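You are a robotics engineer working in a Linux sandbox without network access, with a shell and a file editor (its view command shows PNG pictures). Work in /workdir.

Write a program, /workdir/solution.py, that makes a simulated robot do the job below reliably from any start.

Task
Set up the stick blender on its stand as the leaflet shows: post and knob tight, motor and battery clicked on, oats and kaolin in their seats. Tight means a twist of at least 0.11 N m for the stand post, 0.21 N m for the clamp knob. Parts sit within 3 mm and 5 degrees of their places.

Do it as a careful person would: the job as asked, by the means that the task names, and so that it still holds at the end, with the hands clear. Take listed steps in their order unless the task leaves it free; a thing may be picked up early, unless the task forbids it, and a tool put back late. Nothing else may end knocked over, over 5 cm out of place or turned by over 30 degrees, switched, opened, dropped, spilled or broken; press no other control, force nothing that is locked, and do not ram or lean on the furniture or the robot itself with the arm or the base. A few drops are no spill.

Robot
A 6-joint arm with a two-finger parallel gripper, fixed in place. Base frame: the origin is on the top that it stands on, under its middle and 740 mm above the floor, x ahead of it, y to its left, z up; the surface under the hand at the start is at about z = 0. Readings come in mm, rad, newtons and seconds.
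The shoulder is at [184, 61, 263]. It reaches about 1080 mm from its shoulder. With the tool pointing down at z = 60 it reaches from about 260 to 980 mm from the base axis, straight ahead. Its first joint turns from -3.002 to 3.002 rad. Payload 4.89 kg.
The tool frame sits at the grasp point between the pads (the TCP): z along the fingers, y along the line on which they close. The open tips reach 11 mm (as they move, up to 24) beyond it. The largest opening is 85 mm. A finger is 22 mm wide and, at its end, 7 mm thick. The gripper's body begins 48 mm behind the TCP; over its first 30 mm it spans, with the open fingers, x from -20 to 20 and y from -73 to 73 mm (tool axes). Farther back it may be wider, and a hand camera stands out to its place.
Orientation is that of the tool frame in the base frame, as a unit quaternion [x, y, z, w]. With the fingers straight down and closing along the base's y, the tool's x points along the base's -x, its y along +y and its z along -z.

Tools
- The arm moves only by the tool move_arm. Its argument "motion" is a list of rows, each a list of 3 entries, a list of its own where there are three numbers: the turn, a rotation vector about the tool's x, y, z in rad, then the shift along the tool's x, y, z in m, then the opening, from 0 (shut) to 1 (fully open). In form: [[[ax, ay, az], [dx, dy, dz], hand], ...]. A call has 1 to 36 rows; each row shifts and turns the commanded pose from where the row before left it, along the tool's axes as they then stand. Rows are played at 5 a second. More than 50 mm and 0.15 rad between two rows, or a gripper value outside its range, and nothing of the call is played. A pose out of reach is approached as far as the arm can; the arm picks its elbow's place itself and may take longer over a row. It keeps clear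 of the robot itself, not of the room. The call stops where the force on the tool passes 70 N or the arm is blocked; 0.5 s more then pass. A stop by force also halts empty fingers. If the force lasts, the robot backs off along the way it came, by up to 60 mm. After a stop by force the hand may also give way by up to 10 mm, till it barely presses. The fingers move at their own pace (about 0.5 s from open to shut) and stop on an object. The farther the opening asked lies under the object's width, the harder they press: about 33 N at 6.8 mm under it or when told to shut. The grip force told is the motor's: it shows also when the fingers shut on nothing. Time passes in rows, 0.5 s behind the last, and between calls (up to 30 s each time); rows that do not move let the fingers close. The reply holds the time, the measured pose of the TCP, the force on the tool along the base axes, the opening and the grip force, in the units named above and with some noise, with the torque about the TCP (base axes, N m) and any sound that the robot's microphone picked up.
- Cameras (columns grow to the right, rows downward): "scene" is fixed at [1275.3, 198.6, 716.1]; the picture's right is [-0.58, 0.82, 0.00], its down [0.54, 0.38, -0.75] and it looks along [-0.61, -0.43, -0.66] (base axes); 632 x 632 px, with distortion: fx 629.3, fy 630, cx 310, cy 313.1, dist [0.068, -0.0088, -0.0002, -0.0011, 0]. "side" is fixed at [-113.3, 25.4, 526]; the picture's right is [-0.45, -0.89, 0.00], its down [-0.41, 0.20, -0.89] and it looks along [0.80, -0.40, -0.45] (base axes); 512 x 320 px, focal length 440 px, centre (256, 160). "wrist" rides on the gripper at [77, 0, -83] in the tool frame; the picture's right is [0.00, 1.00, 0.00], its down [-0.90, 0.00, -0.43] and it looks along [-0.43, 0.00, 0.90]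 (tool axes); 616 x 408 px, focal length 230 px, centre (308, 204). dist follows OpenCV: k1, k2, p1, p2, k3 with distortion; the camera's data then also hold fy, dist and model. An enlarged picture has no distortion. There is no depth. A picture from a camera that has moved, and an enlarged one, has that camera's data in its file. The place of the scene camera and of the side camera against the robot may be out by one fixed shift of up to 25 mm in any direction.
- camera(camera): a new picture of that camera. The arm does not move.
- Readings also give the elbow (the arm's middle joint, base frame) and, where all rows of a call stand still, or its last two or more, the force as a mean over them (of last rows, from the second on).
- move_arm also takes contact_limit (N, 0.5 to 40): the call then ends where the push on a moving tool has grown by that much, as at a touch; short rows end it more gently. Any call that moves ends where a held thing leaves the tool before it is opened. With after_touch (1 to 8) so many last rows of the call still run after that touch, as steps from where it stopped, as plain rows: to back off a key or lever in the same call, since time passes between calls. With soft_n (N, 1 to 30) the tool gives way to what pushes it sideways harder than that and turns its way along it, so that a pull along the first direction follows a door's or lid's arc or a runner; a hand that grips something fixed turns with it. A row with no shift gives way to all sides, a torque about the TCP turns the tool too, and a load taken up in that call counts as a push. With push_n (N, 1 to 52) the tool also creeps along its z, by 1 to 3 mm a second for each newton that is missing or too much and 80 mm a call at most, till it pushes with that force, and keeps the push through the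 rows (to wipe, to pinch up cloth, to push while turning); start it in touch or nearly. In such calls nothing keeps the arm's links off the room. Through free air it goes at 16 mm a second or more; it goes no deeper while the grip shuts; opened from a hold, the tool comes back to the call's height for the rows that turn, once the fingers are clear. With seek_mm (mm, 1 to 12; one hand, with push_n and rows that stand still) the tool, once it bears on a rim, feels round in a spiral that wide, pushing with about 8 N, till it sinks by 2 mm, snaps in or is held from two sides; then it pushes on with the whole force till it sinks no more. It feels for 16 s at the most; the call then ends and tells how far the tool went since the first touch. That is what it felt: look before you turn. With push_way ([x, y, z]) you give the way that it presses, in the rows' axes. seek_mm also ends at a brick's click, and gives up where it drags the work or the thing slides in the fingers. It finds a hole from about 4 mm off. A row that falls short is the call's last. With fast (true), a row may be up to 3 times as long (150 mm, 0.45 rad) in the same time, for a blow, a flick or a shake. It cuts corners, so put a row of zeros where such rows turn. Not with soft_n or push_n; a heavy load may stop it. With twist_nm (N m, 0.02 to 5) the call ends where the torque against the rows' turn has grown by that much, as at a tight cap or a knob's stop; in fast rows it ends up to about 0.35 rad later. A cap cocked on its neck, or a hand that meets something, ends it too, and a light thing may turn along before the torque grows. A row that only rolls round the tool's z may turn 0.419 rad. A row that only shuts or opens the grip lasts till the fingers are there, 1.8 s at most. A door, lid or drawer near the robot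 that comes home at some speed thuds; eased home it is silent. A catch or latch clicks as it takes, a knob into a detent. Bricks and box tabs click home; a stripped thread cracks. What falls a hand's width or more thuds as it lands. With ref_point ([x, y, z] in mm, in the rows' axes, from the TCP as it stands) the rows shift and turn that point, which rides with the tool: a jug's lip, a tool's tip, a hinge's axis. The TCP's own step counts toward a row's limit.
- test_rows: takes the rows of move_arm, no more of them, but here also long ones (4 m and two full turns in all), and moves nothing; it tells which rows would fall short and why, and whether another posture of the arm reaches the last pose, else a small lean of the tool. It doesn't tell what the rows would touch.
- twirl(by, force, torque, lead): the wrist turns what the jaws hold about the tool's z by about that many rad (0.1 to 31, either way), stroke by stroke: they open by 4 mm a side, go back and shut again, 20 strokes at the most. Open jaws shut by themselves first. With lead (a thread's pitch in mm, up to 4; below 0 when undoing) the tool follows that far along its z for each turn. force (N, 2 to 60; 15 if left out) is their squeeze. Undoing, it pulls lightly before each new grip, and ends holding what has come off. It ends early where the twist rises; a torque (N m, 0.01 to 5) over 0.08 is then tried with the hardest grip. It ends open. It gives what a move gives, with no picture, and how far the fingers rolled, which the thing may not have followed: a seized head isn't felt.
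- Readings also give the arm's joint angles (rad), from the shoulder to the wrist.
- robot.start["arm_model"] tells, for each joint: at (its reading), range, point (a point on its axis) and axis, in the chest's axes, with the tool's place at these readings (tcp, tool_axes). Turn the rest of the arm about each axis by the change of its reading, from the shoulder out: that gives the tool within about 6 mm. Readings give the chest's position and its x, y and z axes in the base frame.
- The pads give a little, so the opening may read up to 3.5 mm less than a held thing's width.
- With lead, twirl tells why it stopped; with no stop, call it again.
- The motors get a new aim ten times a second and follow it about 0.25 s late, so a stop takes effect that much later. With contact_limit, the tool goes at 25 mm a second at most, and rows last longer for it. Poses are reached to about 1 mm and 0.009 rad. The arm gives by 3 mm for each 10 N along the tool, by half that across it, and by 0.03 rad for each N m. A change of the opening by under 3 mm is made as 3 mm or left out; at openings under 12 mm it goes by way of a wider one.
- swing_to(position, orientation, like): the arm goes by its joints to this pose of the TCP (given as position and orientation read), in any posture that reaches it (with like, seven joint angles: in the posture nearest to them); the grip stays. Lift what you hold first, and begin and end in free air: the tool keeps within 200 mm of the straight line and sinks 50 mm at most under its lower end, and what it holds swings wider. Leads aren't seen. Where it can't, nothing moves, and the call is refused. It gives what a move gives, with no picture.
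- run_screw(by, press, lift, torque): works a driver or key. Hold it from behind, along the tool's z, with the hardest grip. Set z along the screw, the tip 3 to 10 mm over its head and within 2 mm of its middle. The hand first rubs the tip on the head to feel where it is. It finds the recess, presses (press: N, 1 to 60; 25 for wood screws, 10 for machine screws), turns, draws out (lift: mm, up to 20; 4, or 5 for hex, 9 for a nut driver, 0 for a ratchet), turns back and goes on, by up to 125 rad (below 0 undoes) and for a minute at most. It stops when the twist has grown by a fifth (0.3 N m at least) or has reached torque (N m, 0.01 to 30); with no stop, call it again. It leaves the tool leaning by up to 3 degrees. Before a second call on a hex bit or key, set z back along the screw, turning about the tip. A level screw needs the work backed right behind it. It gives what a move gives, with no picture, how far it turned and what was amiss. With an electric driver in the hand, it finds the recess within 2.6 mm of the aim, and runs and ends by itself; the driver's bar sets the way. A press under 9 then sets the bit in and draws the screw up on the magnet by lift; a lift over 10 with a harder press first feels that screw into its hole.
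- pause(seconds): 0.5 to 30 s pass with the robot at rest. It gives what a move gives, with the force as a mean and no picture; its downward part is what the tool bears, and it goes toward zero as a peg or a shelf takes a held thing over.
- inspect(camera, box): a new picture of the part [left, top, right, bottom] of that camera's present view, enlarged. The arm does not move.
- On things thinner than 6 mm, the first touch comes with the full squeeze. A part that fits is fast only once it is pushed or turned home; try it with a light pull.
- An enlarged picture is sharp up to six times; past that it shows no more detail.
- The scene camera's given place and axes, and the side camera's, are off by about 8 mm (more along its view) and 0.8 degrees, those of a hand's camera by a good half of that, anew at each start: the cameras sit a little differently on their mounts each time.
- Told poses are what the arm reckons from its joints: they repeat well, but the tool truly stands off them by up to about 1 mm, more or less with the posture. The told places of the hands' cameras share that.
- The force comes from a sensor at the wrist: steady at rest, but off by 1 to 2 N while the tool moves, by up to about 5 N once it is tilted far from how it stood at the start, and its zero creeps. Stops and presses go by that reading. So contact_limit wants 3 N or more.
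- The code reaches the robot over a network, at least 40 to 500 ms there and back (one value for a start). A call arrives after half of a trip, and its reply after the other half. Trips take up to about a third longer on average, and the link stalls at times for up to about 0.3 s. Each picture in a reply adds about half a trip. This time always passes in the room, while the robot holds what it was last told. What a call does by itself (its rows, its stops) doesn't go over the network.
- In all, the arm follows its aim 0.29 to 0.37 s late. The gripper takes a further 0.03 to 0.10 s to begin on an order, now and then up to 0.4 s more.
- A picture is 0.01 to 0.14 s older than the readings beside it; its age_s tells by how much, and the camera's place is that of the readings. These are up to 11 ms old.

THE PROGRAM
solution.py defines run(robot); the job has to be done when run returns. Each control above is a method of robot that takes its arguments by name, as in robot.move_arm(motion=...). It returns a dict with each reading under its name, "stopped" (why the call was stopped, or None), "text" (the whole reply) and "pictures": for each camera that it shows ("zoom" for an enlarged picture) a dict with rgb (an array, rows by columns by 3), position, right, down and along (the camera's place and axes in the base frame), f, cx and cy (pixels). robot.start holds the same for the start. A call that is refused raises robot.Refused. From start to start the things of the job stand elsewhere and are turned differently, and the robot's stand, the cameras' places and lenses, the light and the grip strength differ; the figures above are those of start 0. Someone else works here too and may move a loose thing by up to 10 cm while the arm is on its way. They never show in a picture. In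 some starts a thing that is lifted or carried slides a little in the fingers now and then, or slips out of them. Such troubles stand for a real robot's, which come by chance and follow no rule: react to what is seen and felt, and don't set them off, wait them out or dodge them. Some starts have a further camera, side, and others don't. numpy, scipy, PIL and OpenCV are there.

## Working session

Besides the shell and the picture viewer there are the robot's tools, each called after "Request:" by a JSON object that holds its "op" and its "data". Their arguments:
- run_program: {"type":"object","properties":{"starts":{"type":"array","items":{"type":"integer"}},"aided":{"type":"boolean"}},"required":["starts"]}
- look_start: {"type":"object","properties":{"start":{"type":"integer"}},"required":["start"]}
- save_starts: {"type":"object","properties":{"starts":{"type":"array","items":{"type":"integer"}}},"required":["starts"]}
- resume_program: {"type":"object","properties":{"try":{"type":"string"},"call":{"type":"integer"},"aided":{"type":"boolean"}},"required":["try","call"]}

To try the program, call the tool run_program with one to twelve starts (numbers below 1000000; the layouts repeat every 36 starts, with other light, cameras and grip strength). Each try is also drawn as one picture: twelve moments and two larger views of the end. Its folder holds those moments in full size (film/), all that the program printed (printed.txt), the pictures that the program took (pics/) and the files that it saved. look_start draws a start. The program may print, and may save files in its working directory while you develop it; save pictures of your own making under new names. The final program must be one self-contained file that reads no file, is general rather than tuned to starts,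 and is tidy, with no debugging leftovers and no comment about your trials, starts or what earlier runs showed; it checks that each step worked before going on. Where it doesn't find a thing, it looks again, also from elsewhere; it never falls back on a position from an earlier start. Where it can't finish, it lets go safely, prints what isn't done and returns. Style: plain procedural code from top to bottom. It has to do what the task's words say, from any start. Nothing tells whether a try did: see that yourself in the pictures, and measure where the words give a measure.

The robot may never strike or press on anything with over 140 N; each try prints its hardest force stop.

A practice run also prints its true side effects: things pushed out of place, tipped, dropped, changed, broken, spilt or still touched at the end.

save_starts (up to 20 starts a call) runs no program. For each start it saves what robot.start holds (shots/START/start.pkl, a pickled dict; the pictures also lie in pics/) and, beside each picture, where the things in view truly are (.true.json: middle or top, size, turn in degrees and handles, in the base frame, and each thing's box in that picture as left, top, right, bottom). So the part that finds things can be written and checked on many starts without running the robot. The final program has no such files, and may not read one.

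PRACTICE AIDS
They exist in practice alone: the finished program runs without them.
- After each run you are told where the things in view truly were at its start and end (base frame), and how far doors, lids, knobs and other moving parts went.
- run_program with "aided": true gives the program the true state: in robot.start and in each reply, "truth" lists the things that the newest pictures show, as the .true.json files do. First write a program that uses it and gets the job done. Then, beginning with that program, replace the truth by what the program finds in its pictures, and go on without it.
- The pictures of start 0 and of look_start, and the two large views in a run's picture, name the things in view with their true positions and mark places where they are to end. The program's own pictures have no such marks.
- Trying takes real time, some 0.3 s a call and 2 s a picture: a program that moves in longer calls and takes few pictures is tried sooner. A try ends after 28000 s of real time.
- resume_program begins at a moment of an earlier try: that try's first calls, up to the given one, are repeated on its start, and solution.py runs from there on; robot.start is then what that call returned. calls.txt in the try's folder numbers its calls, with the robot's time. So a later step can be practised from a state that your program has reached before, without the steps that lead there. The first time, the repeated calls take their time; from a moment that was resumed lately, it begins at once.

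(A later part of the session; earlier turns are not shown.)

```bash
cd /workdir; cat src/i_steps.py
```

```text
# ---------------------------------------------------------------- keeping track of the stand

def seat_of(name):
    """The part's pose on the base, as the leaflet has it."""
    spot, height = STEPS[name][:2]
    return state["poses"]["base"] @ pose((*spot, height)) @ spin(-np.pi / 2 * (name == "motor"))


def places_for(name):
    """The poses in which the part may be put on, in line with what it goes onto."""
    seat, poses = seat_of(name), state["poses"]
    if name in UNDER:
        under = poses[UNDER[name]]
        off = 0.7 * (under[:3, 3] + under[:3, 2] * (seat[2, 3] - under[2, 3]) - seat[:3, 3]) * (1, 1, 0)
        if name == "holder":
            post = seat @ pose((0, HOLDER_SPAN, 0))
            return (post @ spin(np.clip(off @ seat[:3, 0] / HOLDER_SPAN, -0.04, 0.04)) @ inverse(post) @ seat)[None]
        seat = pose(off) @ seat
    return seat @ spin(np.radians(np.arange(0, 1 if name in ("jug", "motor") else 360, 15)))


def shifted(name, T):
    """How far a point of the thing is, at the most, from where it was."""
    return np.linalg.norm(corners_of(name, T) - corners_of(name, state["poses"][name]), axis=1).max()


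def stand_stays(name):
    """Whether a picture shows the base, or else what the held part goes onto, where it was."""
    for other in ["base"] + [UNDER[name] for _ in range(name in UNDER)]:
        T = state["poses"][other]
        T, share = on_table(other, T, [look(corners_of(other, T))], 6)
        if share > 0.35:
            return shifted(other, T) < 3
    return False


def follow_base(views):
    """Measures the base in these pictures, or else in new ones, and follows it if it has moved."""
    base = state["poses"]["base"]
    T, share = on_table("base", base, views, 6) if views else (base, 0)
    if share < 0.35:
        views = []
        for _ in range(3):
            go_to_see("base", base, 430, views)
            views.append(look())
        chart = chart_of(views, base[:2, 3] - 330, base[:2, 3] + 330, 4.0)
        guesses = [base] + [T for _, T in candidates(chart, "base", np.eye(4), inside_table(chart["cells"]) > 20, 3)]
        T, share = max((on_table("base", guess, views, 16) for guess in guesses), key=lambda result: result[1])
        T, share = on_table("base", T, [look(corners_of("base", T))] + views, 4)
        if share < 0.28:
            raise Trouble("the base is not to be found")
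    if shifted("base", T) > 2.2:
        for name in state["done"]:
            state["poses"][name] = T @ inverse(base) @ state["poses"][name]
        state["poses"]["base"] = T


def measure(name, views, leaning=0.015):
    """Measures a part on the stand anew; True if the pictures show it."""
    T = state["poses"][name]
    steps, turns = np.linspace(-3, 3, 5), name in ("jug", "holder")
    T, share = fit(name, T, views, T @ pose((0, 0, HEIGHTS[name] / 2 * (name != "holder"))), (2, 2, 2, leaning, leaning, 0.06 * turns),
                   grid(steps, steps, steps, [0], [0], steps / 30 if turns else [0]), blur=1.5)
    if share > 0.25:
        state["poses"][name] = T
    return share > 0.25


def sits(name, slack=2.5):
    """Whether the part, as last measured, is within slack mm of where the leaflet has it."""
    off = inverse(seat_of(name)) @ state["poses"][name]
    middle = np.array([0, 0, HEIGHTS[name] / 2 * (name != "holder")])
    miss = carry(off, [middle])[0] - middle
    turned = abs(heading(off)) if name in ("jug", "holder") else 0
    return np.linalg.norm(miss[:2]) < slack and abs(miss[2] + 0.6) < slack + 0.8 and max(lean(off), turned) < slack / 45


def inspect_step(name, slack):
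    """Looks at the part that has just been put on from two sides or more; True if it is seen there."""
    shown = [name] + {"lid": ["shaft"], "holder": ["shaft"], "knob": ["shaft", "holder"]}.get(name, [])
    views, wide, seen = [], [], False
    for count in range(4):
        if count:
            go_to_see(name, state["poses"][name], 280, views)
        views.append(look(np.vstack([corners_of(part, state["poses"][part]) for part in shown])))
        wide.append(look(corners_of("base", state["poses"]["base"])))
        if count:
            follow_base(wide)
            seen = measure(name, views)
            for part in shown[1:]:
                measure(part, views, leaning=0)
            if seen and sits(name, slack):
                break
    return seen


# ---------------------------------------------------------------- fastening

def press(force, rows=8, **options):
    """Pushes the held part straight down with this force; True if it clicks."""
    down = -state["tool"][2, :3]
    follow(np.array([state["tool"]]), rows, push_n=force, push_way=down.tolist(), **options)
    return "heard:" in state["reply"]["text"] and "thud" not in state["reply"]["text"]


def ease_in(place, allowed):
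    """Helps the held part down with a light push; True if it is no higher than allowed then."""
    for options in ({}, {"soft_n": 2}, {"seek_mm": 3}):
        if height_over(place) > allowed:
            press(8, **options)
    return height_over(place) <= allowed


def twist_felt():
    return np.dot(state["reply"]["torque"], -state["tool"][:3, 2])


def tighten(name):
    """Turns the snug part on in one firm grip, by ever smaller steps; True if it is tight then."""
    aim, least, stiffness, _ = THREADS[name]
    zeros = []
    for _ in range(3):
        set_opening(WIDTHS[name] + 8, rest=1)
        zeros.append(twist_felt())
    set_opening(WIDTHS[name] - 12, rest=2)
    felt, turned = [0.0, 0.0], 0.0
    while np.mean(felt[-2:]) < aim and turned < 1.35 * aim / stiffness + 0.1:
        step = np.clip(0.45 * (aim - felt[-1]) / stiffness, 0.014 / stiffness, 0.06 / stiffness)
        move(state["aim"] @ spin(step), rest=2)
        felt.append(twist_felt() - np.mean(zeros))
        turned += step
    return np.convolve(felt, (0.5, 0.5)).max() > least


def screw_on(name, place):
    """Turns the part, which stands on its thread, till it is tight."""
    high = np.clip(height_over(place), 0, THREADS[name][3])
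    state["held"], state["poses"][name] = None, place
    over = pose(place[:3, 3] + sum(GRIP_HEIGHTS[name]) * UP) @ facing(bearing_of(place[:3, 3]))
    set_opening(WIDTHS[name] + 12, rest=1)
    move(raised(over, high) @ spin(heading(inverse(over) @ state["tool"])), 2.0)
    snug = False
    for _ in range(16):
        set_opening(WIDTHS[name] + 12, rest=1)
        roll = -1.0 if snug else joints_for(state["tool"])[0][5]
        follow(swung(state["tool"], raised(over, high) @ spin(roll - joints_for(over)[0][5])))
        settle(state["aim"])
        if snug and tighten(name):
            state["fastened"].add(name)
            return let_go(name)
        if not snug:
            before = state["tool"][2, 3]
            reply = take_in(state["robot"].twirl(by=16, force=12, torque=0.07, lead=PITCH))
            state["aim"], state["opening"] = state["tool"], reply["grip_width"]
            high = max(high - (before - state["tool"][2, 3]), 0)
            if reply["grip_width"] < WIDTHS[name] + 2:
                let_go(name)
                raise Trouble(f"the {name} has left its thread")
        snug = not snug and bool(reply["stopped"])
    let_go(name)
    raise Stuck(f"the {name} does not get tight")


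def click_on(name, place):
    """Pushes the held part home, ever harder, till it clicks."""
    for force in (12, 22, 28):
        clicked = press(force, 10)
        if clicked:
            press(force, 4)
            break
    press(2, 6)
    let_go(name)
    if not clicked:
        push_home(name, place)
    state["fastened"].add(name)


def push_home(name, place):
    """Presses on the part's top with the shut fingers."""
    tips = pose(place[:3, 3] + HEIGHTS[name] * UP) @ pose(turn=turn_of(state["tool"])) @ pose((0, 0, -tip_reach(0)))
    set_opening(0, rest=2)
    travel(raised(tips, 25))
    settle(raised(tips, 25))
    move(raised(state["aim"], -30), 1.5, contact_limit=4)
    clicked = press(20, 8) | press(34, 10)
    press(2, 6)
    high = state["tool"][2, 3] - tips[2, 3]
    move(raised(state["tool"], 30), 10.0)
    if not clicked and not -5 < high < 2.5:
        raise Trouble(f"the {name} does not click on")


# ---------------------------------------------------------------- the job

def bring(name):
    """Takes the part and brings it over its seat; gives its pose there."""
    rise, looked = STEPS[name][2], False
    for _ in range(5):
        if not state["held"]:
            take(name)
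        places = places_for(name)
        cost = cost_at(places @ inverse(state["held"][1]), name, rise, room(), spare_at_seat(name) - 3)
        for place in places[np.argsort(cost)[:min(np.isfinite(cost).sum(), 6)]]:
            if hover(place, rise):
                check_hold()
                if looked or stand_stays(name):
                    return place
                follow_base([])
                looked = True
                break
        else:
            set_down()
    raise Trouble(f"there is no way to put the {name} on")


def put_on(name, slack):
    """One try at a step of the leaflet."""
    rise, free = STEPS[name][2:]
    resting = THREADS[name][3] if name in THREADS else CLICKED.get(name, 0.0)
    if not state["held"]:
        take(name)
    if caught(name, held_pose()):
        place = min(places_for(name), key=lambda T: abs(heading(inverse(T) @ held_pose())))
        move(raised(place, height_over(place)) @ inverse(state["held"][1]), 2.0)
    else:
        place = bring(name)
        lower(place, rise, free, resting)
    if not ease_in(place, resting + 2.0):
        move(raised(place, rise) @ inverse(state["held"][1]), 5.0)
        if not stand_stays(name):
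            follow_base([])
        raise Trouble(f"the {name} does not go down to its seat")
    if name in THREADS:
        screw_on(name, place)
    elif name in CLICKED:
        click_on(name, place)
    else:
        let_go(name)
    state["poses"][name] = place
    if not inspect_step(name, slack):
        search_for(name)
    if not sits(name, 6.0 if name in state["fastened"] else slack):
        raise Trouble(f"the {name} does not sit in its place")


def recover(name):
    """After a mishap, finds out where the parts are; True if the named one sits in its place after all."""
    take_in(state["robot"].pause(seconds=1.0))
    state["aim"] = state["tool"]
    lost = [part for part in STEPS if part not in state["poses"]] + [name] * (name in state["fastened"])
    if state["held"]:
        part = state["held"][0]
        if in_hand():
            lost.remove(part)
            if part != name:
                set_down()
        elif holding():
            put_down_anyhow()
        else:
            let_go(part)
    for part in dict.fromkeys(lost):
        search_for(part)
    if name in state["fastened"] and sits(name, 6.0):
        return True
    state["fastened"].discard(name)
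    return name in lost and name not in THREADS and name not in CLICKED and sits(name, 2.2)


def do_step(name):
    for count, slack in enumerate((2.2, 2.5, 2.8, 3.0, 3.0, 3.0, 3.0)):
        try:
            if count and recover(name):
                return
            for part in shut_in_by(name) if count < 3 and not state["held"] else ():
                take(part, due=False)
            return put_on(name, slack)
        except Trouble as trouble:
            print(f"{trouble}; trying again")
    raise Trouble(f"the {name} could not be put on")


def clear_off():
    """Puts down what the hand holds and takes it up and away."""
    for way_down in (set_down, put_down_anyhow, lambda: let_go(state["held"][0])):
        try:
            if state["held"]:
                way_down()
            travel(aloft(state["tool"], 480, 480), insist=False)
            return
        except (Trouble, state["robot"].Refused) as trouble:
            print(trouble)


def run(robot):
    state.clear()
    state.update(robot=robot, poses={}, done=[], fastened=set(), fixtures=[], leaflets=[], clutter=[], held=None, unknown=True,
                 seat=np.zeros(6), told_shift=np.zeros(6), opening=FULL_OPENING)
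    take_in(robot.start)
    state["aim"] = state["tool"]
    try:
        survey()
        for name in STEPS:
            do_step(name)
            state["done"].append(name)
    except (Trouble, Stuck, robot.Refused) as trouble:
        print(f"Stopped: {trouble}")
    clear_off()
    missing = [name for name in STEPS if name not in state["done"]]
    astray = [name for name in state["done"] if not sits(name, 3.0)]
    if astray:
        print("Not quite in place: " + ", ".join(astray))
    print("Not done: " + ", ".join(missing) if missing else "The blender is set up.")
```

```bash
cd /workdir; cat src/d_edges.py src/e_see.py
```

```text
# ---------------------------------------------------------------- the lines that a part shows

def circle(middle, radius, height):
    """Points on a level circle, their tangents and the outward directions."""
    count = int(np.clip(radius * 2, 16, 90))
    angle = np.arange(count) * 2 * np.pi / count
    out = np.stack([np.cos(angle), np.sin(angle), 0 * angle], 1)
    return np.r_[middle, height] + radius * out, np.cross(UP, out), out


def stroke(start, end, step=4.0):
    start, end = np.asarray(start, float), np.asarray(end, float)
    count = int(np.clip(np.linalg.norm(end - start) / step, 1, 24))
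    share = (np.arange(count)[:, None] + 0.5) / count
    return start + share * (end - start), np.tile(unit(end - start), (count, 1))


def flanks(low, high, eye):
    """The two lines along which the eye grazes the cone between two (radius, height) pairs."""
    slope = (high[0] - low[0]) / (high[1] - low[1])
    share = (low[0] + slope * (eye[2] - low[1])) / max(np.hypot(eye[0], eye[1]), 1e-6)
    lines = []
    if abs(share) < 0.97:
        for side in (-1, 1):
            angle = np.arctan2(eye[1], eye[0]) + side * np.arccos(share)
            out = np.array([np.cos(angle), np.sin(angle), 0])
            lines.append(stroke(low[0] * out + low[1] * UP, high[0] * out + high[1] * UP, 3.0))
    return lines


def turned_lines(name, eye):
    outline = np.array(OUTLINES[name], float)
    lines = [circle((0, 0), radius, height)[:2] for radius, height, shows in outline if shows]
    for low, high in zip(outline, outline[1:]):
        if high[1] - low[1] > 3:
            lines += flanks(low, high, eye)
    points, tangents = (np.concatenate(x) for x in zip(*lines))
    rays = points[:, None] + unit(eye - points)[:, None] * np.geomspace(1, 170, 22)[:, None]
    girth = np.interp(rays[..., 2], outline[:, 1] + np.arange(len(outline)) * 1e-3, outline[:, 0], 0, 0)
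    seen = (np.hypot(rays[..., 0], rays[..., 1]) > girth - 0.15).all(1)
    return points[seen], tangents[seen]


def ring_lines(middle, outer, lip, bore, bottom, top, eye):
    """A ring with a chamfered bore, seen from above."""
    lines = [circle(middle, outer, top)[:2], circle(middle, lip, top)[:2]]
    points, tangents, out = circle(middle, outer, bottom)
    near = (unit(eye - points) * out).sum(1) > 0.15
    lines.append((points[near], tangents[near]))
    points, tangents, out = circle(middle, bore, bottom)
    ray = eye - points
    leaves = points + ray * ((top - bottom) / ray[:, 2:])
    far = ((ray * out).sum(1) < 0) & (np.linalg.norm(leaves[:, :2] - middle, axis=1) < bore)
    return lines + [(points[far], tangents[far])]


def base_lines(eye):
    lines = ring_lines(JUG_SEAT, 50.1, 46.6, 43.7, PLATE_TOP, RING_TOP, eye)
    for seat in (OATS_SEAT, KAOLIN_SEAT):
        lines += ring_lines(seat, 30.1, 26.6, 24.2, PLATE_TOP, RING_TOP, eye)[:2]
    (x, y), edge = PLATE_HALF, PLATE_TOP - 0.6
    for side in (-1, 1):
        lines.append(stroke((14 - x, side * y, edge), (x - 14, side * y, edge)))
        lines.append(stroke((side * x, 14 - y, edge), (side * x, y - 14, edge)))
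    return tuple(np.concatenate(x) for x in zip(*lines))


def holder_lines(eye):
    lines = ring_lines((0, 0), 26.0, 20.7, 18.4, 0, HOLDER_HEIGHT, eye)
    lines += ring_lines((0, HOLDER_SPAN), 15.2, 9.3, 7.6, 0, HOLDER_HEIGHT, eye)
    points, tangents = (np.concatenate(x) for x in zip(*lines))
    free = (np.abs(points[:, 0]) > 10) | (points[:, 1] < 23) | (points[:, 1] > 74.5)
    lines = [(points[free], tangents[free])]
    for x in (-9, 9):
        height = HOLDER_HEIGHT if (eye[0] - x) * x < 0 else 0
        lines.append(stroke((x, 27, height), (x, 70, height), 2.5))
    return tuple(np.concatenate(x) for x in zip(*lines))


def tube_lines(points, tangents, radius, eye):
    across = radius * unit(np.cross(tangents, eye - points))
    return [(points - across, tangents), (points + across, tangents)]


def jug_rim():
    angle = np.radians(np.arange(97.5, -1, -7.5))
    half = np.vstack([SPOUT, JUG_RIM * np.c_[np.cos(angle), np.sin(angle)]])
    rim = np.vstack([half, half[-2:0:-1] * (1, -1)])
    return np.c_[rim, np.full(len(rim), JUG_HEIGHT)]


def jug_lines(eye):
    rim = jug_rim()
    before, after, further = (np.roll(rim, k, 0) for k in (1, -1, -2))
    lines = tube_lines(np.vstack([rim, (9 * (rim + after) - before - further) / 16]),
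                       unit(np.vstack([after - before, after - rim])), 1.0, eye)
    for start, end in zip(HANDLE, HANDLE[1:]):
        lines += tube_lines(*stroke(start, end, 3.0), 4.6, eye)
    lines.append(circle((0, 0), JUG_FOOT, 3.0)[:2])
    lines += [line for line in flanks((JUG_FOOT, 0), (JUG_RIM + 0.4, JUG_HEIGHT), eye) if line[0][0, 0] > -15]
    return tuple(np.concatenate(x) for x in zip(*lines))


def leaflet_lines(eye):
    corners = carry(LEAFLET_BOARD, np.c_[LEAFLET_HALF * [(-1, -1), (1, -1), (1, 1), (-1, 1)], np.zeros(4)])
    return tuple(np.concatenate(x) for x in zip(*map(stroke, corners, np.roll(corners, 1, 0))))


def lines_of(name, eye):
    """Points on the lines that the part shows to an eye in its frame, and their tangents."""
    special = {"base": base_lines, "holder": holder_lines, "jug": jug_lines, "leaflet": leaflet_lines}
    return special[name](eye) if name in special else turned_lines(name, eye)


# ---------------------------------------------------------------- fitting those lines to pictures

def pixels(view, points):
    local = (points - view["at"]) @ view["axes"]
    return view["f"] * local[..., :2] / np.maximum(local[..., 2:], 1.0) + view["middle"]


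def sample(image, uv, outside=0.0):
    flat = np.clip(uv.reshape(-1, 2), -10, 5000).astype(np.float32)
    padded = np.pad(flat, ((0, -len(flat) % 512), (0, 0))).reshape(-1, 512, 2)
    values = cv2.remap(image, padded, None, cv2.INTER_LINEAR, borderValue=(outside,) * 4)
    return values.reshape(-1, *image.shape[2:])[:len(flat)].reshape(uv.shape[:-1] + image.shape[2:])


def in_picture(view, uv, border=4):
    height, width = view["lab"].shape[:2]
    return (uv > border).all(-1) & (uv[..., 0] < width - border) & (uv[..., 1] < height - border)


def normals(view, points, tangents):
    along = unit(pixels(view, points + 0.1 * tangents) - pixels(view, points))
    return np.stack([-along[..., 1], along[..., 0]], -1)


def zoom_at(view, points):
    """Pixels for each mm."""
    return view["f"] / max(np.median((points - view["at"]) @ view["axes"][:, 2]), 30.0)


def nearest_edges(view, points, tangents, reach):
    """For each point the edge that the picture shows across its line, and how clear that is (0 to 1)."""
    uv, across, scale = pixels(view, points), normals(view, points, tangents), zoom_at(view, points)
    span = max(reach * scale, 1.5)
    step = max(0.5, span / 16)
    offsets = np.arange(-np.ceil(span / step) - 2, np.ceil(span / step) + 3) * step
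    line = uv[:, None] + offsets[:, None] * across[:, None]
    along = across[:, None, ::-1] * (1, -1)
    colours = np.mean([sample(view["lab"], line + k * along) for k in (-3, -1.5, 0, 1.5, 3)], 0)
    slope = np.linalg.norm(colours[:, 2:] - colours[:, :-2], axis=2) / (2 * step)
    before, middle, after = slope[:, :-2], slope[:, 1:-1], slope[:, 2:]
    clear = np.where((middle >= before) & (middle > after), middle ** 2 / (middle ** 2 + view["grain"] ** 2), 0)
    pick = (clear * middle ** 0.3 * np.exp(-(offsets[2:-2] / span) ** 2)).argmax(1)[:, None]
    before, middle, after, clear = (np.take_along_axis(x, pick, 1)[:, 0] for x in (before, middle, after, clear))
    found = offsets[2:-2][pick[:, 0]] + step * np.clip(
        0.5 * (before - after) / np.minimum(before - 2 * middle + after, -1e-6), -1, 1)
    return uv + found[:, None] * across, across / scale, clear


def edge_scores(view, points, tangents, poses, blur):
    """How well the picture bears out the lines at each of many poses, with a leeway of blur mm."""
    placed = carry(poses, points)
    sigma = max(0.5 * blur * zoom_at(view, placed[len(poses) // 2]), 0.7)
    smooth = cv2.GaussianBlur(view["lab"], (0, 0), sigma)
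    uv = pixels(view, placed)
    across = normals(view, placed, tangents @ np.swapaxes(poses[:, :3, :3], 1, 2))
    slope = np.linalg.norm(sample(smooth, uv + sigma * across) - sample(smooth, uv - sigma * across), axis=-1)
    return (in_picture(view, uv, sigma + 2) * slope / (slope + 6.0)).sum(1)


def visible_lines(name, T, view):
    points, tangents = lines_of(name, carry(inverse(T), [view["at"]])[0])
    placed = carry(T, points)
    keep = in_picture(view, pixels(view, placed)) & ~hidden(view, placed, name)
    return points[keep], tangents[keep]


def jug_turned(T, views):
    """The jug's pose T, turned about its axis to where spout and handle fit best."""
    turns = np.arange(-0.3, 0.301, 0.01)
    score = -15 * turns ** 2
    for view in views:
        points, tangents = visible_lines("jug", T, view)
        outer = np.hypot(points[:, 0], points[:, 1]) > JUG_RIM + 4
        if outer.sum() > 20:
            score += edge_scores(view, points[outer], tangents[outer], T @ spin(turns), 1.2)
    return T @ spin(turns[score.argmax()])


def fit(name, T, views, pivot, spread, search=None, blur=2.0):
    """The pose near T at which the part fits the pictures best, and the share of its lines found there.

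    The pose may shift and turn in the frame pivot by about spread (x, y, z and the three turns).
    search lists such changes to be tried first.
    """
    spread = np.asarray(spread, float)
    free = spread > 0
    part = inverse(pivot) @ T

    def placed(change):
        return pivot @ pose(change[..., :3], change[..., 3:]) @ part

    def misfit(values, matches):
        trial = np.zeros(6)
        trial[free] = values
        T = placed(trial)
        gaps = [((pixels(view, carry(T, points)) - uv) * across).sum(1) * clear
                for view, points, uv, across, clear in matches]
        return np.concatenate(gaps + [np.repeat(0.08 * values / spread[free], 12)])

    starts = [(np.zeros(6), min(blur, 1.2) if search is not None else blur)]
    if search is not None:
        score = np.zeros(len(search))
        for view in views:
            points, tangents = visible_lines(name, T, view)
            thin = max(1, len(points) // 160)
            if len(points) > 10:
                score += thin * edge_scores(view, points[::thin], tangents[::thin], placed(search), blur)
        marks = carry(placed(search), [(0, 0, 0), (0, 0, HEIGHTS[name]), (HEIGHTS[name] / 2, 0, 0)])
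        for _ in range(3):
            best = score.argmax()
            starts.append((search[best].copy(), blur))
            score[np.linalg.norm(marks - marks[best], axis=2).max(1) < 2.2 * blur] = -1
    results = [(0.0, 0.0, T)]
    for change, leeway in starts:
        for reach in (1.5 * leeway, leeway, 1.2, 0.8):
            matches = []
            for view in views:
                points, tangents = visible_lines(name, placed(change), view)
                if len(points) > 10:
                    now = placed(change)
                    matches.append((view, points) + nearest_edges(view, carry(now, points), tangents @ now[:3, :3].T, reach))
            if not matches:
                break
            change[free] = least_squares(misfit, change[free], loss="cauchy", f_scale=0.3 * reach, args=(matches,),
                                         x_scale=np.array([1, 1, 1, 0.01, 0.01, 0.01])[free], max_nfev=6).x
        else:
            found = []
            for view, points, uv, across, clear in matches:
                gap = ((pixels(view, carry(placed(change), points)) - uv) * across).sum(1)
                found.append(clear * np.exp(-(gap / (0.45 + 0.5 * np.linalg.norm(across[0]))) ** 2))
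            found = np.concatenate(found)
            share = found.sum() / (len(found) + 15)
            results.append((share - 0.004 * np.sum((change[free] / spread[free]) ** 2) ** 0.5, share, placed(change)))
    _, share, T = max(results, key=lambda result: result[0])
    if name == "jug" and search is not None:
        return fit(name, jug_turned(T, views), views, pivot, spread, blur=1.0)
    return T, share


# ---------------------------------------------------------------- pictures

def corrected(view):
    """The view with the hand camera's measured seat put in for the told one."""
    seat = state["seat"]
    at = view["told_at"] - state["told_shift"][:3] + view["told_axes"] @ seat[:3]
    return dict(view, at=at, axes=view["told_axes"] @ pose(turn=seat[3:])[:3, :3])


def as_view(picture):
    axes = Rotation.from_matrix(np.stack([picture["right"], picture["down"], picture["along"]], 1)).as_matrix()
    lab = cv2.GaussianBlur(cv2.cvtColor(np.float32(picture["rgb"]) / 255, cv2.COLOR_RGB2Lab), (0, 0), 0.8)
    grain = np.median(np.linalg.norm(lab[:, 2:] - lab[:, :-2], axis=2)) / 2
    at = np.array(picture["position"], float)
    return {"rgb": np.asarray(picture["rgb"]), "lab": lab, "grain": 0.35 + 1.6 * grain, "f": picture["f"],
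            "middle": np.array([picture["cx"], picture["cy"]]) - 0.5, "at": at, "axes": axes, "told_at": at, "told_axes": axes,
            "fingers": np.zeros((0, 4))}


def look(points=None, margin=12.0):
    """A picture of the hand camera; with points, enlarged to the part that shows them."""
    robot, tool = state["robot"], state["tool"]
    picture = None
    if points is not None:
        whole = state["robot"].start["pictures"]["wrist"]
        size = np.array(np.shape(whole["rgb"])[1::-1], float)
        guess = {"at": carry(tool, [CAMERA_AT])[0], "axes": tool[:3, :3] @ CAMERA_AXES, "f": whole["f"], "middle": size / 2}
        uv = np.clip(pixels(guess, points), 0, size)
        half = (np.ptp(uv, axis=0) / 2 + margin * zoom_at(guess, points) + 4)
        half = size / 2 * np.clip((half / (size / 2)).max(), 1 / 6, 1)
        middle = np.clip((uv.min(0) + uv.max(0)) / 2, half, size - half)
        if half[0] < 0.45 * size[0]:
            picture = robot.inspect(camera="wrist", box=[int(k) for k in np.r_[middle - half, middle + half]])["pictures"]["zoom"]
    if picture is None:
        picture = robot.camera(camera="wrist")["pictures"]["wrist"]
    view = as_view(picture)
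    turned = view["axes"] @ CAMERA_AXES.T
    view["shift"] = view["at"] - turned @ CAMERA_AT - tool[:3, 3]
    shift = np.c_[np.eye(3), turned] @ state["told_shift"]
    view["tool"] = pose(view["at"] - shift - turned @ CAMERA_AT, Rotation.from_matrix(turned).as_rotvec())
    balls = tool_balls(state["reply"]["grip_width"])
    balls = balls[(balls[:, 2] > -80) & (balls[:, 0] < 30)]
    view["fingers"] = np.c_[carry(view["tool"], balls[:, :3]), balls[:, 3]]
    view["held"] = state["held"] and (state["held"][0], view["tool"] @ state["held"][1])
    return corrected(view)


def behind_fingers(view, points):
    ray = unit(points - view["at"])
    off = view["fingers"][:, :3] - view["at"]
    along = ray @ off.T
    miss = (off ** 2).sum(1) - along ** 2
    nearer = along < np.linalg.norm(points - view["at"], axis=-1, keepdims=True) + 2
    return ((miss < (view["fingers"][:, 3] + 1) ** 2) & nearer).any(-1)


def hidden(view, points, name):
    """Which points of the named part lie behind the fingers or behind another thing."""
    boxes, cylinders = room(without=(name, "jug", "base", "unknown"))
    cylinders = cylinders[len(state["clutter"]):]
    if view.get("held") and view["held"][0] not in (name, "jug"):
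        cylinders += cylinders_of(*view["held"])
    reach = np.linalg.norm(view["at"] - points, axis=1, keepdims=True)
    along = np.minimum(np.arange(3, 240, 8.0), reach - 5)
    if view.get("held") and view["held"][0] != name:
        along = np.hstack([along, np.maximum(reach - np.arange(60, 300, 8.0), 3)])
    rays = points[:, None] + unit(view["at"] - points)[:, None] * along[..., None]
    return (distance(rays, (boxes, cylinders)) < -0.5).any(1) | behind_fingers(view, points)


def corners_of(name, T):
    """Points that span the part."""
    if name == "base":
        return carry(T, grid((-PLATE_HALF[0], PLATE_HALF[0]), (-PLATE_HALF[1], PLATE_HALF[1]), (PLATE_TOP,)))
    return carry(T, np.vstack([circle((x, y), radius, z)[0][::4] for x, y, radius, *ends in HULLS[name] for z in ends]))


def facing(bearing, tilt=0.0, roll=0.0):
    """The tool's turn with the camera on the near side, leaning by tilt toward the bearing and rolled."""
    return spin(bearing) @ pose(turn=(0, np.pi - tilt, 0)) @ spin(roll)


def bearing_of(point):
    return np.arctan2(point[1] - SHOULDER[1], point[0] - SHOULDER[0])


def base_edges(view, leeway):
    """The view, points on the base's lines and the edges that it shows for them; None if the base doesn't fit."""
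    base, steps = state["poses"]["base"], np.linspace(-1, 1, 5)
    across = np.arange(-leeway, leeway + 1, 3.0)
    T, _ = fit("base", base, [view], base, (10, 10, 10, 0, 0, 0.1),
               grid(across, across, 0.8 * leeway * steps, [0], [0], leeway / 300 * steps), blur=3.5)
    T, share = fit("base", T, [view], T, (5, 5, 6, 0.01, 0.01, 0.02), blur=3.0)
    points, tangents = visible_lines("base", T, view)
    return (view, points) + nearest_edges(view, carry(T, points), tangents @ T[:3, :3].T, 0.8) if share > 0.55 else None


def calibrate(views):
    """Measures the hand camera's seat, and the base, from pictures of the base taken from several sides."""

    def misfit(values, bound):
        state["seat"] = values[3:9]
        T = base @ pose((*values[:2], 0), (0, 0, values[2]))
        errors = [values[3:9] / (4, 4, 4, 0.008, 0.008, 0.008), values[9:] / 0.3]
        for (view, points, uv, across, clear), stray in zip(matches, values[9:].reshape(-1, 3)):
            gaps = ((pixels(corrected(view), carry(T, points) + stray) - uv) * across).sum(1) * clear
            errors.append(bound * np.arctan(gaps / bound) * 30 / np.sqrt(len(points)))
        return np.concatenate(errors)

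    if len(views) < 5:
        return False
    # The camera's told place stands off the tool's by a shift in the base frame and another in the tool frame.
    turns = np.vstack([np.c_[np.eye(3), view["tool"][:3, :3]] for view in views])
    state["told_shift"] = np.linalg.lstsq(turns, np.concatenate([view["shift"] for view in views]), rcond=0.03)[0]
    for leeway, needed in ((21, 3), (6, 5)):
        base = state["poses"]["base"]
        matches = [match for match in (base_edges(corrected(view), leeway) for view in views) if match]
        if len(matches) < needed:
            return False
        values = np.r_[0, 0, 0, state["seat"], np.zeros(3 * len(matches))]
        for bound in (20.0, 0.6):
            values = least_squares(misfit, values, x_scale="jac", args=(bound,), max_nfev=12).x
        state["seat"] = values[3:9]
        state["poses"]["base"] = base @ pose((*values[:2], 0), (0, 0, values[2]))
    return np.abs(values[9:]).max() < 2.5


def measure_base():
    """Looks at the base from many sides."""
    middle = state["poses"]["base"][:3, 3]
    views = []
    for roll, pitch, sway, ahead, aside, away in (
            (2.7, 0, 0, 20, -100, 260), (2.7, -0.5, 0, 0, 0, 260), (1.4, 0, 0, 20, 0, 230), (1.4, 0.5, 0, 0, 0, 260),
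            (0, 0, 0, 40, -130, 270), (0, 0, 0.5, 0, 0, 240), (0, 0.5, 0, 0, 0, 240), (0, 0, -0.5, 0, 0, 240),
            (0, 0, 0, 40, 130, 270), (-1.5, 0.4, 0, 0, 0, 260), (-1.5, 0, 0, -20, 0, 340)):
        for more in (0, 40, 90):
            goal = pose(middle) @ facing(bearing_of(middle), 0, roll) @ pose(turn=(sway, pitch, 0))
            goal = aloft(goal @ pose((ahead, aside, -away - more)), 0, 2000)
            if clearance(goal[None], tool_balls(FULL_OPENING), room())[0] > 22 and travel(goal, rest=3, insist=False):
                views.append(look(corners_of("base", state["poses"]["base"])))
                break
    return calibrate(views)
```

```bash
cd /workdir; cat src/f_find.py
```

```text
# ---------------------------------------------------------------- finding things by their colours

def blanked(tones, view, balls):
    """The tones with no number where the picture shows these balls."""
    covered = np.zeros(tones.shape[:2], np.uint8)
    rim = unit(grid(*[(-1, 0, 1)] * 3))
    for ball in balls[(balls[:, :3] - view["at"]) @ view["axes"][:, 2] > balls[:, 3]]:
        outline = np.clip(pixels(view, ball[:3] + ball[3] * rim), -9000, 9000)
        cv2.fillConvexPoly(covered, cv2.convexHull(np.int32(outline)), 1)
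    return np.where(covered[..., None] > 0, np.float32(np.nan), tones)


def plain_tones(view):
    """Brightness, redness and yellowness."""
    logs = np.log(cv2.GaussianBlur(np.float32(view["rgb"]), (0, 0), 0.7) + 6)
    return np.stack([logs.mean(2), logs[..., 0] - logs[..., 1], logs[..., 1] - logs[..., 2]], -1)


def work_spot():
    """The spot on the table that the scene camera is aimed at."""
    scene = state["robot"].start["pictures"]["scene"]
    at, along = np.array(scene["position"]), np.array(scene["along"])
    return at - along * at[2] / along[2]


def find_wood(views):
    """Notes the tones of the table's wood, which is the yellower half of what lies round the work spot."""
    spots = work_spot() + grid(np.arange(-200, 201, 8), np.arange(-200, 201, 8), [0])
    tones = np.vstack([sample(plain_tones(view), pixels(view, spots), np.nan)[~behind_fingers(view, spots)] for view in views])
    wood = np.median(tones[tones[:, 2] >= np.nanmedian(tones[:, 2])], 0)
    state["wood"] = np.median(tones[(np.abs(tones - wood) < (0.7, 0.05, 0.07)).all(1)], 0)


def tones_of(view):
    """The tones against the wood's, and the local contrast; not a number on the fingers."""
    tones = plain_tones(view) - state["wood"]
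    wooden = (np.abs(tones[..., 1:]) < (0.05, 0.07)).all(-1)
    if wooden.mean() > 0.03:
        tones -= np.median(tones[wooden], 0)
    around = cv2.medianBlur(np.uint8(np.clip(128 + 80 * tones[..., 0], 0, 255)), 2 * int(view["f"] / 20) + 1)
    tones = np.dstack([tones, tones[..., 0] - (around - 128.0) / 80]).astype(np.float32)
    return blanked(tones, view, view["fingers"] + (0, 0, 0, 4))


def likeness(tones, colour):
    """How much the tones are of this colour, from 0 to 1."""
    if colour == "odd":
        return 1 - likeness(tones, "wood") * np.exp(-(tones[..., 3] / 0.14) ** 2)
    if colour == "print":
        return np.minimum(np.abs(tones[..., 3]) / 0.2, 1)
    middle, spread = np.float32(COLOURS[colour])
    return np.exp(-0.5 * (((tones[..., :3] - middle) / spread) ** 4).sum(-1))


def behind_leaflets(view, points):
    covered = np.zeros(points.shape[:-1], bool)
    for T in state["leaflets"]:
        board = inverse(T @ LEAFLET_BOARD)
        eye, local = carry(board, [view["at"]])[0], points @ board[:3, :3].T + board[:3, 3]
        share = local[..., 2] / (local[..., 2] - eye[2] + 1e-9)
        crossing = local[..., :2] + share[..., None] * (eye[:2] - local[..., :2])
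        covered |= (share > 0) & (share < 1) & (np.abs(crossing) < LEAFLET_HALF + 4).all(-1)
    return covered


def chart_of(views, low, high, step):
    """A map of the table between two corners, whose layers are filled in when they are asked for."""
    for view in views:
        if "tones" not in view:
            view["tones"] = tones_of(view)
    cells = np.stack(np.meshgrid(np.arange(low[0], high[0], step), np.arange(low[1], high[1], step)), -1)
    return {"views": views, "cells": cells, "step": step, "layers": {}}


def layer(chart, height, colour):
    """For each cell, the share of the pictures that show this colour at this height over it; and their number."""
    height = 8 * round(height / 8)
    if (height, colour) not in chart["layers"]:
        points = np.dstack([chart["cells"], np.full(chart["cells"].shape[:2], height)])
        total, count = np.zeros(points.shape[:2], np.float32), np.zeros(points.shape[:2], np.uint8)
        for view in chart["views"]:
            shares = likeness(sample(view["tones"], pixels(view, points), np.nan), colour)
            seen = np.isfinite(shares) & ~behind_leaflets(view, points)
            total += np.where(seen, shares, 0)
            count += seen
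        chart["layers"][height, colour] = total / (count + np.float32(0.3)), count
    return chart["layers"][height, colour]


def colour_spots(name, T):
    """Where a thing at the pose T shows which colour: x, y, z, colour and weight, which is below 0 for 'not'."""
    spots = []
    if name == "leaflet":
        for x in np.linspace(-195, 195, 9):
            spots += [(x, -16, 0, "wood", 0.05), (x, 4, 8, "wood", -0.05)]
            for z in (32, 96, 160, 224):
                spots += [(x, z / np.tan(LEAFLET_SLOPE), z, colour, weight)
                          for colour, weight in (("white", 0.02), ("print", 0.03), ("wood", -0.02))]
        return spots + [(x, y, z, "wood", 0.05) for x in (-228, 228) for y, z in ((4, 0), (16, 32))]
    if upright(T):
        for middle, radius, height, colour, weight in TOP_COLOURS[name]:
            ring = radius * np.exp(2j * np.pi * np.arange(8 if radius else 1) / 8)
            spots += [(*carry(T, [(middle[0] + k.real, middle[1] + k.imag, height)])[0], colour, weight / len(ring)) for k in ring]
        return spots
    outline, across = np.array(OUTLINES[name], float), unit(np.cross(UP, T[:3, 2]))
    for height, colour in SIDE_COLOURS[name]:
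        middle = carry(T, [(0, 0, height)])[0]
        radius, share = np.interp(height, outline[:, 1], outline[:, 0]), 1 / len(SIDE_COLOURS[name])
        spots += [(*middle + radius / 2 * (side * across + UP), colour, share / 3) for side in (-1, 0, 1)]
        spots += [(*middle + side * (radius + 11) * across, colour, -share / 2.2) for side in (-1, 1)]
    for height, (_, colour) in ((-12, SIDE_COLOURS[name][0]), (HEIGHTS[name] + 12, SIDE_COLOURS[name][-1])):
        spots.append((*carry(T, [(0, 0, height)])[0], colour, -0.1))
    return spots


def candidates(chart, name, rest, allowed, count, angles=None):
    """The poses of a thing resting on the table that its colours speak for most, each with its score."""
    spots = colour_spots(name, rest)
    if angles is None:
        angles = np.radians(np.arange(0, 360, 7.5)) if name in ("base", "holder") or not upright(rest) else np.zeros(1)
    rows, columns = allowed.shape
    pad = int(300 / chart["step"])
    layers = {}
    for _, _, z, colour, weight in spots:
        if (z, colour, weight > 0) not in layers:
            share, seen = layer(chart, z, colour)
            layers[z, colour, weight > 0] = np.pad(share + np.float32(0.6 * (weight < 0) * (seen == 0)), pad)
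    best, best_angle = np.full(allowed.shape, -1.0), np.zeros(allowed.shape)
    for angle in angles:
        score = np.zeros(allowed.shape, np.float32)
        for x, y, z, colour, weight in spots:
            at = (x + 1j * y) * np.exp(1j * angle) / chart["step"]
            column, row = pad + round(at.real), pad + round(at.imag)
            score += np.float32(weight) * layers[z, colour, weight > 0][row:row + rows, column:column + columns]
        best_angle[score > best] = angle
        best = np.maximum(best, score)
    best[~allowed] = -1
    found = []
    for _ in range(count):
        cell = np.unravel_index(best.argmax(), best.shape)
        if best[cell] > 0.12:
            found.append((best[cell], pose((*chart["cells"][cell], 0), (0, 0, best_angle[cell])) @ rest))
        best[np.linalg.norm(chart["cells"] - chart["cells"][cell], axis=2) < (400 if name == "leaflet" else 30)] = -1
    return found


def find_table(views):
    """Notes the table's top as a pose, with x across it, and half its size."""
    chart = chart_of(views, (-1300, -1300), (1300, 1300), 5.0)
    share, count = layer(chart, 0, "wood")
    wood = cv2.morphologyEx(np.uint8(share > 0.45), cv2.MORPH_OPEN, np.ones((3, 3)))
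    labels, sizes = cv2.connectedComponentsWithStats(cv2.dilate(wood, np.ones((7, 7))))[1:3]
    wood[labels != 1 + sizes[1:, cv2.CC_STAT_AREA].argmax()] = 0
    rim = chart["cells"][(wood > 0) & (cv2.dilate(np.uint8((wood == 0) & (count > 0)), np.ones((3, 3))) > 0)]
    angles = np.radians(np.arange(0, 180, 0.25))
    lines = [np.convolve(np.bincount(np.int32((rim @ (np.cos(a), np.sin(a)) + 2000) / 2)), np.ones(4)).max() for a in angles]
    frame = min(spin(angles[np.argmax(lines)] + np.array([0, np.pi / 2])), key=lambda T: np.std(chart["cells"][wood > 0] @ T[:2, 0]))
    local = chart["cells"][wood > 0] @ frame[:2, :2]
    low, high = np.percentile(local, (0.15, 99.85), axis=0)
    state["table"] = frame @ pose((*(low + high) / 2, 0)), (high - low) / 2 + 2


def inside_table(points):
    """How far these points lie within the table's edges."""
    T, half = state["table"]
    return (half - np.abs((points[..., :2] - T[:2, 3]) @ T[:2, :2])).min(-1)


def in_reach(points):
    off = points[..., :2] - SHOULDER[:2]
    return (np.linalg.norm(off, axis=-1) < 1200) & (np.abs(np.arctan2(off[..., 1], off[..., 0])) < 2.1)


def table_chart(views, step):
    T, half = state["table"]
    corners = carry(T, grid((-half[0], half[0]), (-half[1], half[1]), [0]))[:, :2]
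    return chart_of(views, np.maximum(corners.min(0) - 60, (-600, -1300)), np.minimum(corners.max(0) + 60, 1300), step)


def leaflet_boxes(T):
    """Boxes round a leaflet's board, its prop and the sheet that they stand on."""
    return [box(T @ LEAFLET_BOARD @ pose((0, 0, -8)), (*(2 * LEAFLET_HALF + 10), 24)), box(T @ pose((0, 130, 72)), (270, 116, 144)),
            box(T @ pose((0, 95, 0)), (2 * LEAFLET_HALF[0], 190, 6))]


def map_room(views):
    """Notes the table, the leaflets that stand along one side of it and the wall behind them."""
    state["leaflets"], state["fixtures"] = [], []
    find_table(views)
    table, half = state["table"]
    chart = table_chart(views, 8.0)
    search = grid(np.arange(-32, 33, 8), np.arange(-16, 17, 8), [0], [0], [0], (-0.05, 0, 0.05))
    back = np.sign(table[:3, 0] @ (table[:3, 3] - SHOULDER)) * table[:3, 0]
    angles = np.arctan2(back[1], back[0]) - np.pi / 2 + np.radians(np.arange(-15, 16, 5))
    allowed = (inside_table(chart["cells"]) > 20) & ((chart["cells"] - table[:2, 3]) @ back[:2] > 0)
    found = [T for score, T in candidates(chart, "leaflet", np.eye(4), allowed, 3, angles) if score > 0.6]
    state["leaflets"] = [fit("leaflet", T, views, T, (20, 20, 0, 0, 0, 0.1), search, blur=8.0)[0] for T in found]
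    for T in state["leaflets"]:
        state["fixtures"] += leaflet_boxes(T)
    state["fixtures"].append(box(pose((half[0] + 96) * back + 500 * UP) @ table, (200, 6000, 3000)))


def find_clutter(views):
    """Notes what else stands on the table near the parts."""
    balls = np.vstack([part_balls(name, T) for name, T in state["poses"].items() if name != "base"]) + (0, 0, 0, 8)
    chart = table_chart([dict(view, tones=blanked(view["tones"], view, balls)) for view in views], 5.0)
    state["clutter"] = []
    cells = np.dstack([chart["cells"], np.full(chart["cells"].shape[:2], 12.0)])
    solid = (inside_table(cells) > 25) & (distance(cells, room()) > 20)
    solid &= np.min([np.linalg.norm(cells - T[:3, 3], axis=2) for T in state["poses"].values()], 0) < 260
    tops = np.zeros(solid.shape)
    for height in (8, 24, 48, 80, 120, 160):
        share, seen = layer(chart, height, "odd")
        solid &= (share > 0.62) & (seen >= 2)
        tops[cv2.morphologyEx(np.uint8(solid), cv2.MORPH_OPEN, np.ones((2, 2))) > 0] = 1.3 * height + 16
    while tops.any():
        cell = np.unravel_index(tops.argmax(), tops.shape)
        group = (tops > 0) & (np.linalg.norm(cells - cells[cell], axis=2) < 36)
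        middle, radius = cv2.minEnclosingCircle(np.float32(cells[group][:, :2]))
        state["clutter"].append((np.r_[middle, tops[cell] / 2], UP, radius + 6, tops[cell] / 2))
        tops[group] = 0


# ---------------------------------------------------------------- looking for the parts

def overlook(height=480.0):
    """Wide pictures of the table from high up, round the work spot."""
    middle, views = bearing_of(work_spot()), []
    for side, tilt, away in ((0.5, 0.65, 470), (0.25, 0.2, 490), (0, 0.75, 500), (-0.25, 0.2, 490), (-0.5, 0.65, 470),
                             (-0.95, 0.45, 390)):
        short, roll = grid(np.arange(0, 0.9, 0.1), (np.pi, 3.0, 2.8, 2.6, -3.0, -2.8, -2.6)).T
        bearing = middle + side + short
        spots = SHOULDER * (1, 1, 0) + np.c_[away * np.cos(bearing), away * np.sin(bearing), height + 0 * bearing]
        goals = pose(spots) @ facing(bearing - short / 2, tilt, roll)
        usable = clearance(goals, tool_balls(FULL_OPENING), room()) > 15
        if usable.any() and travel(goals[usable.argmax()], rest=3, insist=False):
            views.append(look())
    return views


def go_to_see(name, T, away, others=(), toward=None, steep=0.8):
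    """Takes the camera to about this far from a thing, with a free view and from another side than the other views.

    toward is the side to look from, steep the sine of the angle at which to look down.
    """
    points = corners_of(name, T)
    middle = (points.min(0) + points.max(0)) / 2
    swing, tilt, roll, more = grid(np.radians(np.arange(-135, 181, 45)), (0.0, 0.35, 0.7), np.radians(np.arange(-135, 181, 45)),
                                   (0, 90, 200)).T
    keep = (tilt > 0) | (swing == 0)
    turns = spin(bearing_of(middle) + swing[keep]) @ pose(turn=(np.pi - tilt[keep, None]) * (0, 1, 0)) @ spin(roll[keep])
    goals = pose(middle) @ turns @ pose((20, 0, 83) - (away + more[keep, None]) * UP)
    goals = np.concatenate([[state["tool"]], goals])
    gaps = clearance(goals, loaded_balls(FULL_OPENING), room())
    gaps[0] = 50
    goals = goals[gaps > 20]
    eyes = carry(goals, [CAMERA_AT])[:, 0]
    rays = points[::7, None] + np.linspace(0.03, 0.9, 16)[:, None] * (eyes[:, None, None] - points[::7, None])
    covered = (distance(rays, near(room(without=(name, "base", "unknown")), points, 300)) < 0).any(2).mean(1)
    local = carry(inverse(goals), points)
    ahead = local[..., 2] - CAMERA_AT[2]
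    aside = (np.abs(local[..., 1]) > np.where(local[..., 0] > 77 - 0.62 * ahead, 0.9, 0.36) * ahead) | (
        local[..., 0] > 77 + 0.22 * ahead) | (local[..., 0] < 77 - 1.1 * ahead)
    cost = 8 * covered + 8 * aside.mean(1) + np.abs(np.linalg.norm(eyes - middle, axis=1) - away) / 130
    cost += 0.4 * np.abs(joints_for(goals)[0] - joints_for(state["tool"])[0]).max(1) + 0.6 * (np.arange(len(goals)) > 0)
    cost += 4 * np.maximum(np.abs(unit(eyes - middle)[:, 2] - steep) - 0.2, 0)
    if toward is not None:
        cost += 6 * (1 - unit((eyes - middle) * (1, 1, 0)) @ toward)
    for view in others:
        cost += 8 * np.maximum(0.55 - np.linalg.norm(unit(eyes - middle) - unit(view["at"] - middle), axis=1), 0)
    for best in np.argsort(cost)[:5]:
        if best == 0 or travel(goals[best], rest=3, insist=False):
            break
    open_wide()


def colour_score(name, T, view):
    """How well one picture bears out the colours of a part at the pose T."""
    spots = colour_spots(name, T)
    tones = sample(tones_of(view), pixels(view, np.array([spot[:3] for spot in spots])), np.nan)
    return sum(weight * np.nan_to_num(likeness(tone, colour), nan=0.4) for tone, (*_, colour, weight) in zip(tones, spots))


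def on_table(name, T, views, leeway):
    """Fits a part that rests on the table, within leeway mm of the pose T."""
    middle = carry(T, [(0, 0, MIDDLES.get(name, 0))])[0]
    turns = name in ("jug", "holder", "base") or not upright(T)
    steps = np.linspace(-leeway, leeway, 9)
    search = grid(steps, steps, [0], [0], [0], np.linspace(-1, 1, 5) * leeway / 80 if turns else [0])
    return fit(name, T, views, pose(middle), (leeway, leeway, 0, 0, 0, turns * leeway / 60), search, blur=max(leeway / 4, 1.5))


def overlap(name, T):
    """How deep the part at the pose T would stick in other things."""
    balls, (boxes, cylinders) = part_balls(name, T), room(without=(name, "unknown"))
    return (balls[:, 3] - distance(balls[:, :3], (boxes, cylinders[len(state["clutter"]):]))).max()


def best_near(name, T, view):
    """Fits the part at the guess T and in the other poses that show much the same colours; the best pose and its share."""
    middle = pose(carry(T, [(0, 0, HEIGHTS[name] / 2)])[0])
    guesses = [T]
    if name == "jug":
        steps = np.arange(-20, 21, 5)
        search = grid(steps, steps, [0], [0], [0], np.radians(np.arange(-30, 30, 7.5)))
        results = [fit(name, middle @ spin(turn) @ inverse(middle) @ T @ spin(roll), [view], middle, (20, 20, 0, 0, 0, 0.5), search, 4.0)
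                   for turn, roll in grid(np.radians(np.arange(0, 360, 60)), [0] if upright(T) else JUG_ROLLS)]
        guesses = [max(results, key=lambda result: result[1])[0]]
    elif not upright(T) and HEIGHTS[name] > 100:
        guesses = [middle @ spin(turn) @ inverse(middle) @ pose(shift * unit(T[:3, 2] * (1, 1, 0))) @ T
                   for turn in (0, np.pi) for shift in range(-60, 61, 20)]
    return max((on_table(name, guess, [view], 12) for guess in guesses), key=lambda result: result[1])


def confirm(name, T):
    """Looks closely at a place where the part seems to be; gives how sure that is, and its pose."""
    long = not upright(T) and HEIGHTS[name] > 100
    go_to_see(name, T, 340)
    view = look(corners_of(name, T), 75 if name == "jug" or long else 35)
    T, share = best_near(name, T, view)
    if long:
        view = look(corners_of(name, T), 20)
        T, share = on_table(name, T, [view], 6)
    colours = colour_score(name, T, view)
    return min(share / (0.3 if name == "jug" else 0.42), colours / 0.3) - max(overlap(name, T) - 8, 0) / 15, T


def guesses_on(chart, name, fallen):
    """The poses on the chart where the part may be, each with its score, the likeliest first."""
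    cells = np.dstack([chart["cells"], np.full(chart["cells"].shape[:2], 14.0)])
    allowed = (inside_table(cells) > 0) & in_reach(cells)
    others = [piece for other, T in state["poses"].items() if other not in (name, "base") for piece in cylinders_of(other, T)]
    allowed[allowed] = distance(cells[allowed], (room(without=(name, "unknown"))[0], others)) > 8
    rests = [np.eye(4)] + [lying(name) for _ in range(name in SIDE_COLOURS and (fallen or name in ("post", "motor")))]
    found = [(score - np.clip(overlap(name, T) - 8, 0, 30) / 100, T) for rest in rests
             for score, T in candidates(chart, name, rest, allowed, 3)]
    return sorted(found, key=lambda guess: -guess[0])


def pick_out(name, chart, fallen):
    """Finds the part on the chart and notes its pose; True if it is there."""
    found, best = guesses_on(chart, name, fallen), (1.0, None)
    for score, T in found[:5]:
        if score > max(0.2, 0.45 * found[0][0]) and best[0] < 1.3:
            best = max(best, confirm(name, T), key=lambda result: result[0])
            if best[1] is None:
                closer = guesses_on(chart_of([look()], T[:2, 3] - 170, T[:2, 3] + 170, 3.0), name, fallen)
                best = max([best] + [confirm(name, T) for score, T in closer[:1] if score > 0.35], key=lambda result: result[0])
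    if best[1] is not None:
        state["poses"][name] = best[1]
    return best[1] is not None


def at_seat(name):
    """Looks for a part that may have come to rest on or just over its seat, and notes its pose; True if it is there."""
    seat, views = seat_of(name), []
    state["poses"][name] = raised(seat, 8)
    for _ in range(3):
        go_to_see(name, seat, 280, views)
        views.append(look(corners_of(name, seat), 25))
    del state["poses"][name]
    steps, turns = np.linspace(-1, 1, 5), name in ("jug", "holder")
    pivot = seat @ pose((0, 0, HEIGHTS[name] / 2 * (name != "holder")))
    search = grid(8 * steps, 8 * steps, np.arange(0, 21, 4), 0.16 * steps[::2], 0.16 * steps[::2], 0.15 * steps[::2] if turns else [0])
    T, share = max(fit(name, seat, views, pivot, (6, 6, 10, 0.08, 0.08, 0.15 * turns), search, blur=3.0),
                   fit(name, seat, views, pivot, (2, 2, 2, 0.015, 0.015, 0.06 * turns), blur=1.5), key=lambda result: result[1])
    if share > (0.3 if name == "jug" else 0.42):
        state["poses"][name] = T
    return name in state["poses"]


def sweep(name):
    """Wide pictures from over each patch of the table round the work spot."""
    T, half = state["table"]
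    spots = carry(T, grid((-half[0] / 2, half[0] / 2), np.arange(130 - half[1], half[1], (2 * half[1] - 261) / 5), [0]))
    views = []
    for spot in sorted(spots[in_reach(spots) & (np.linalg.norm(spots - work_spot(), axis=1) < 750)], key=bearing_of):
        go_to_see(name, pose(spot), 430, steep=1.1)
        views.append(look())
    return views


def search_for(name):
    """Looks for a part that is not where it was: first round that place, then all over the table."""
    last = state["poses"].pop(name, None)
    state["unknown"] = True
    try:
        if last is not None:
            last, views = pose(last[:3, 3] * (1, 1, 0)), []
            if np.linalg.norm(last[:2, 3] - seat_of(name)[:2, 3]) < 45 and at_seat(name):
                return
            for _ in range(3):
                go_to_see(name, last, 430, views)
                views.append(look())
            if pick_out(name, chart_of(views, last[:2, 3] - 330, last[:2, 3] + 330, 3.0), True):
                return
        if pick_out(name, table_chart(sweep(name), 4.0), True) or pick_out(name, table_chart(overlook(420), 4.0), True):
            return
    finally:
        state["unknown"] = False
    raise Trouble(f"the {name} is not to be found")


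def find_base(height):
    """Maps the room from this height and measures the base and the hand camera; gives the pictures, or None."""
    state["poses"].clear()
    views = overlook(height)
    find_wood(views)
    map_room(views)
    chart = table_chart(views, 4.0)
    for _, T in candidates(chart, "base", np.eye(4), inside_table(chart["cells"]) > 40, 1):
        state["poses"]["base"] = on_table("base", T, views, 16)[0]
    return [corrected(view) for view in views] if state["leaflets"] and state["poses"] and measure_base() else None


def survey():
    """Finds the table, the leaflets, the base and all parts."""
    move(aloft(state["tool"], 430, 560))
    views = find_base(480) or find_base(420) or find_base(540)
    if not views:
        raise Trouble("the base or its leaflet is not to be found")
    map_room(views)
    chart = table_chart(views, 4.0)
    missing = [name for name in ("lid", "jug", "knob", "oats", "kaolin", "motor", "holder", "battery", "shaft", "post")
               if not pick_out(name, chart, False)]
    for name in missing:
        search_for(name)
    find_clutter(views)
    state["unknown"] = False
```

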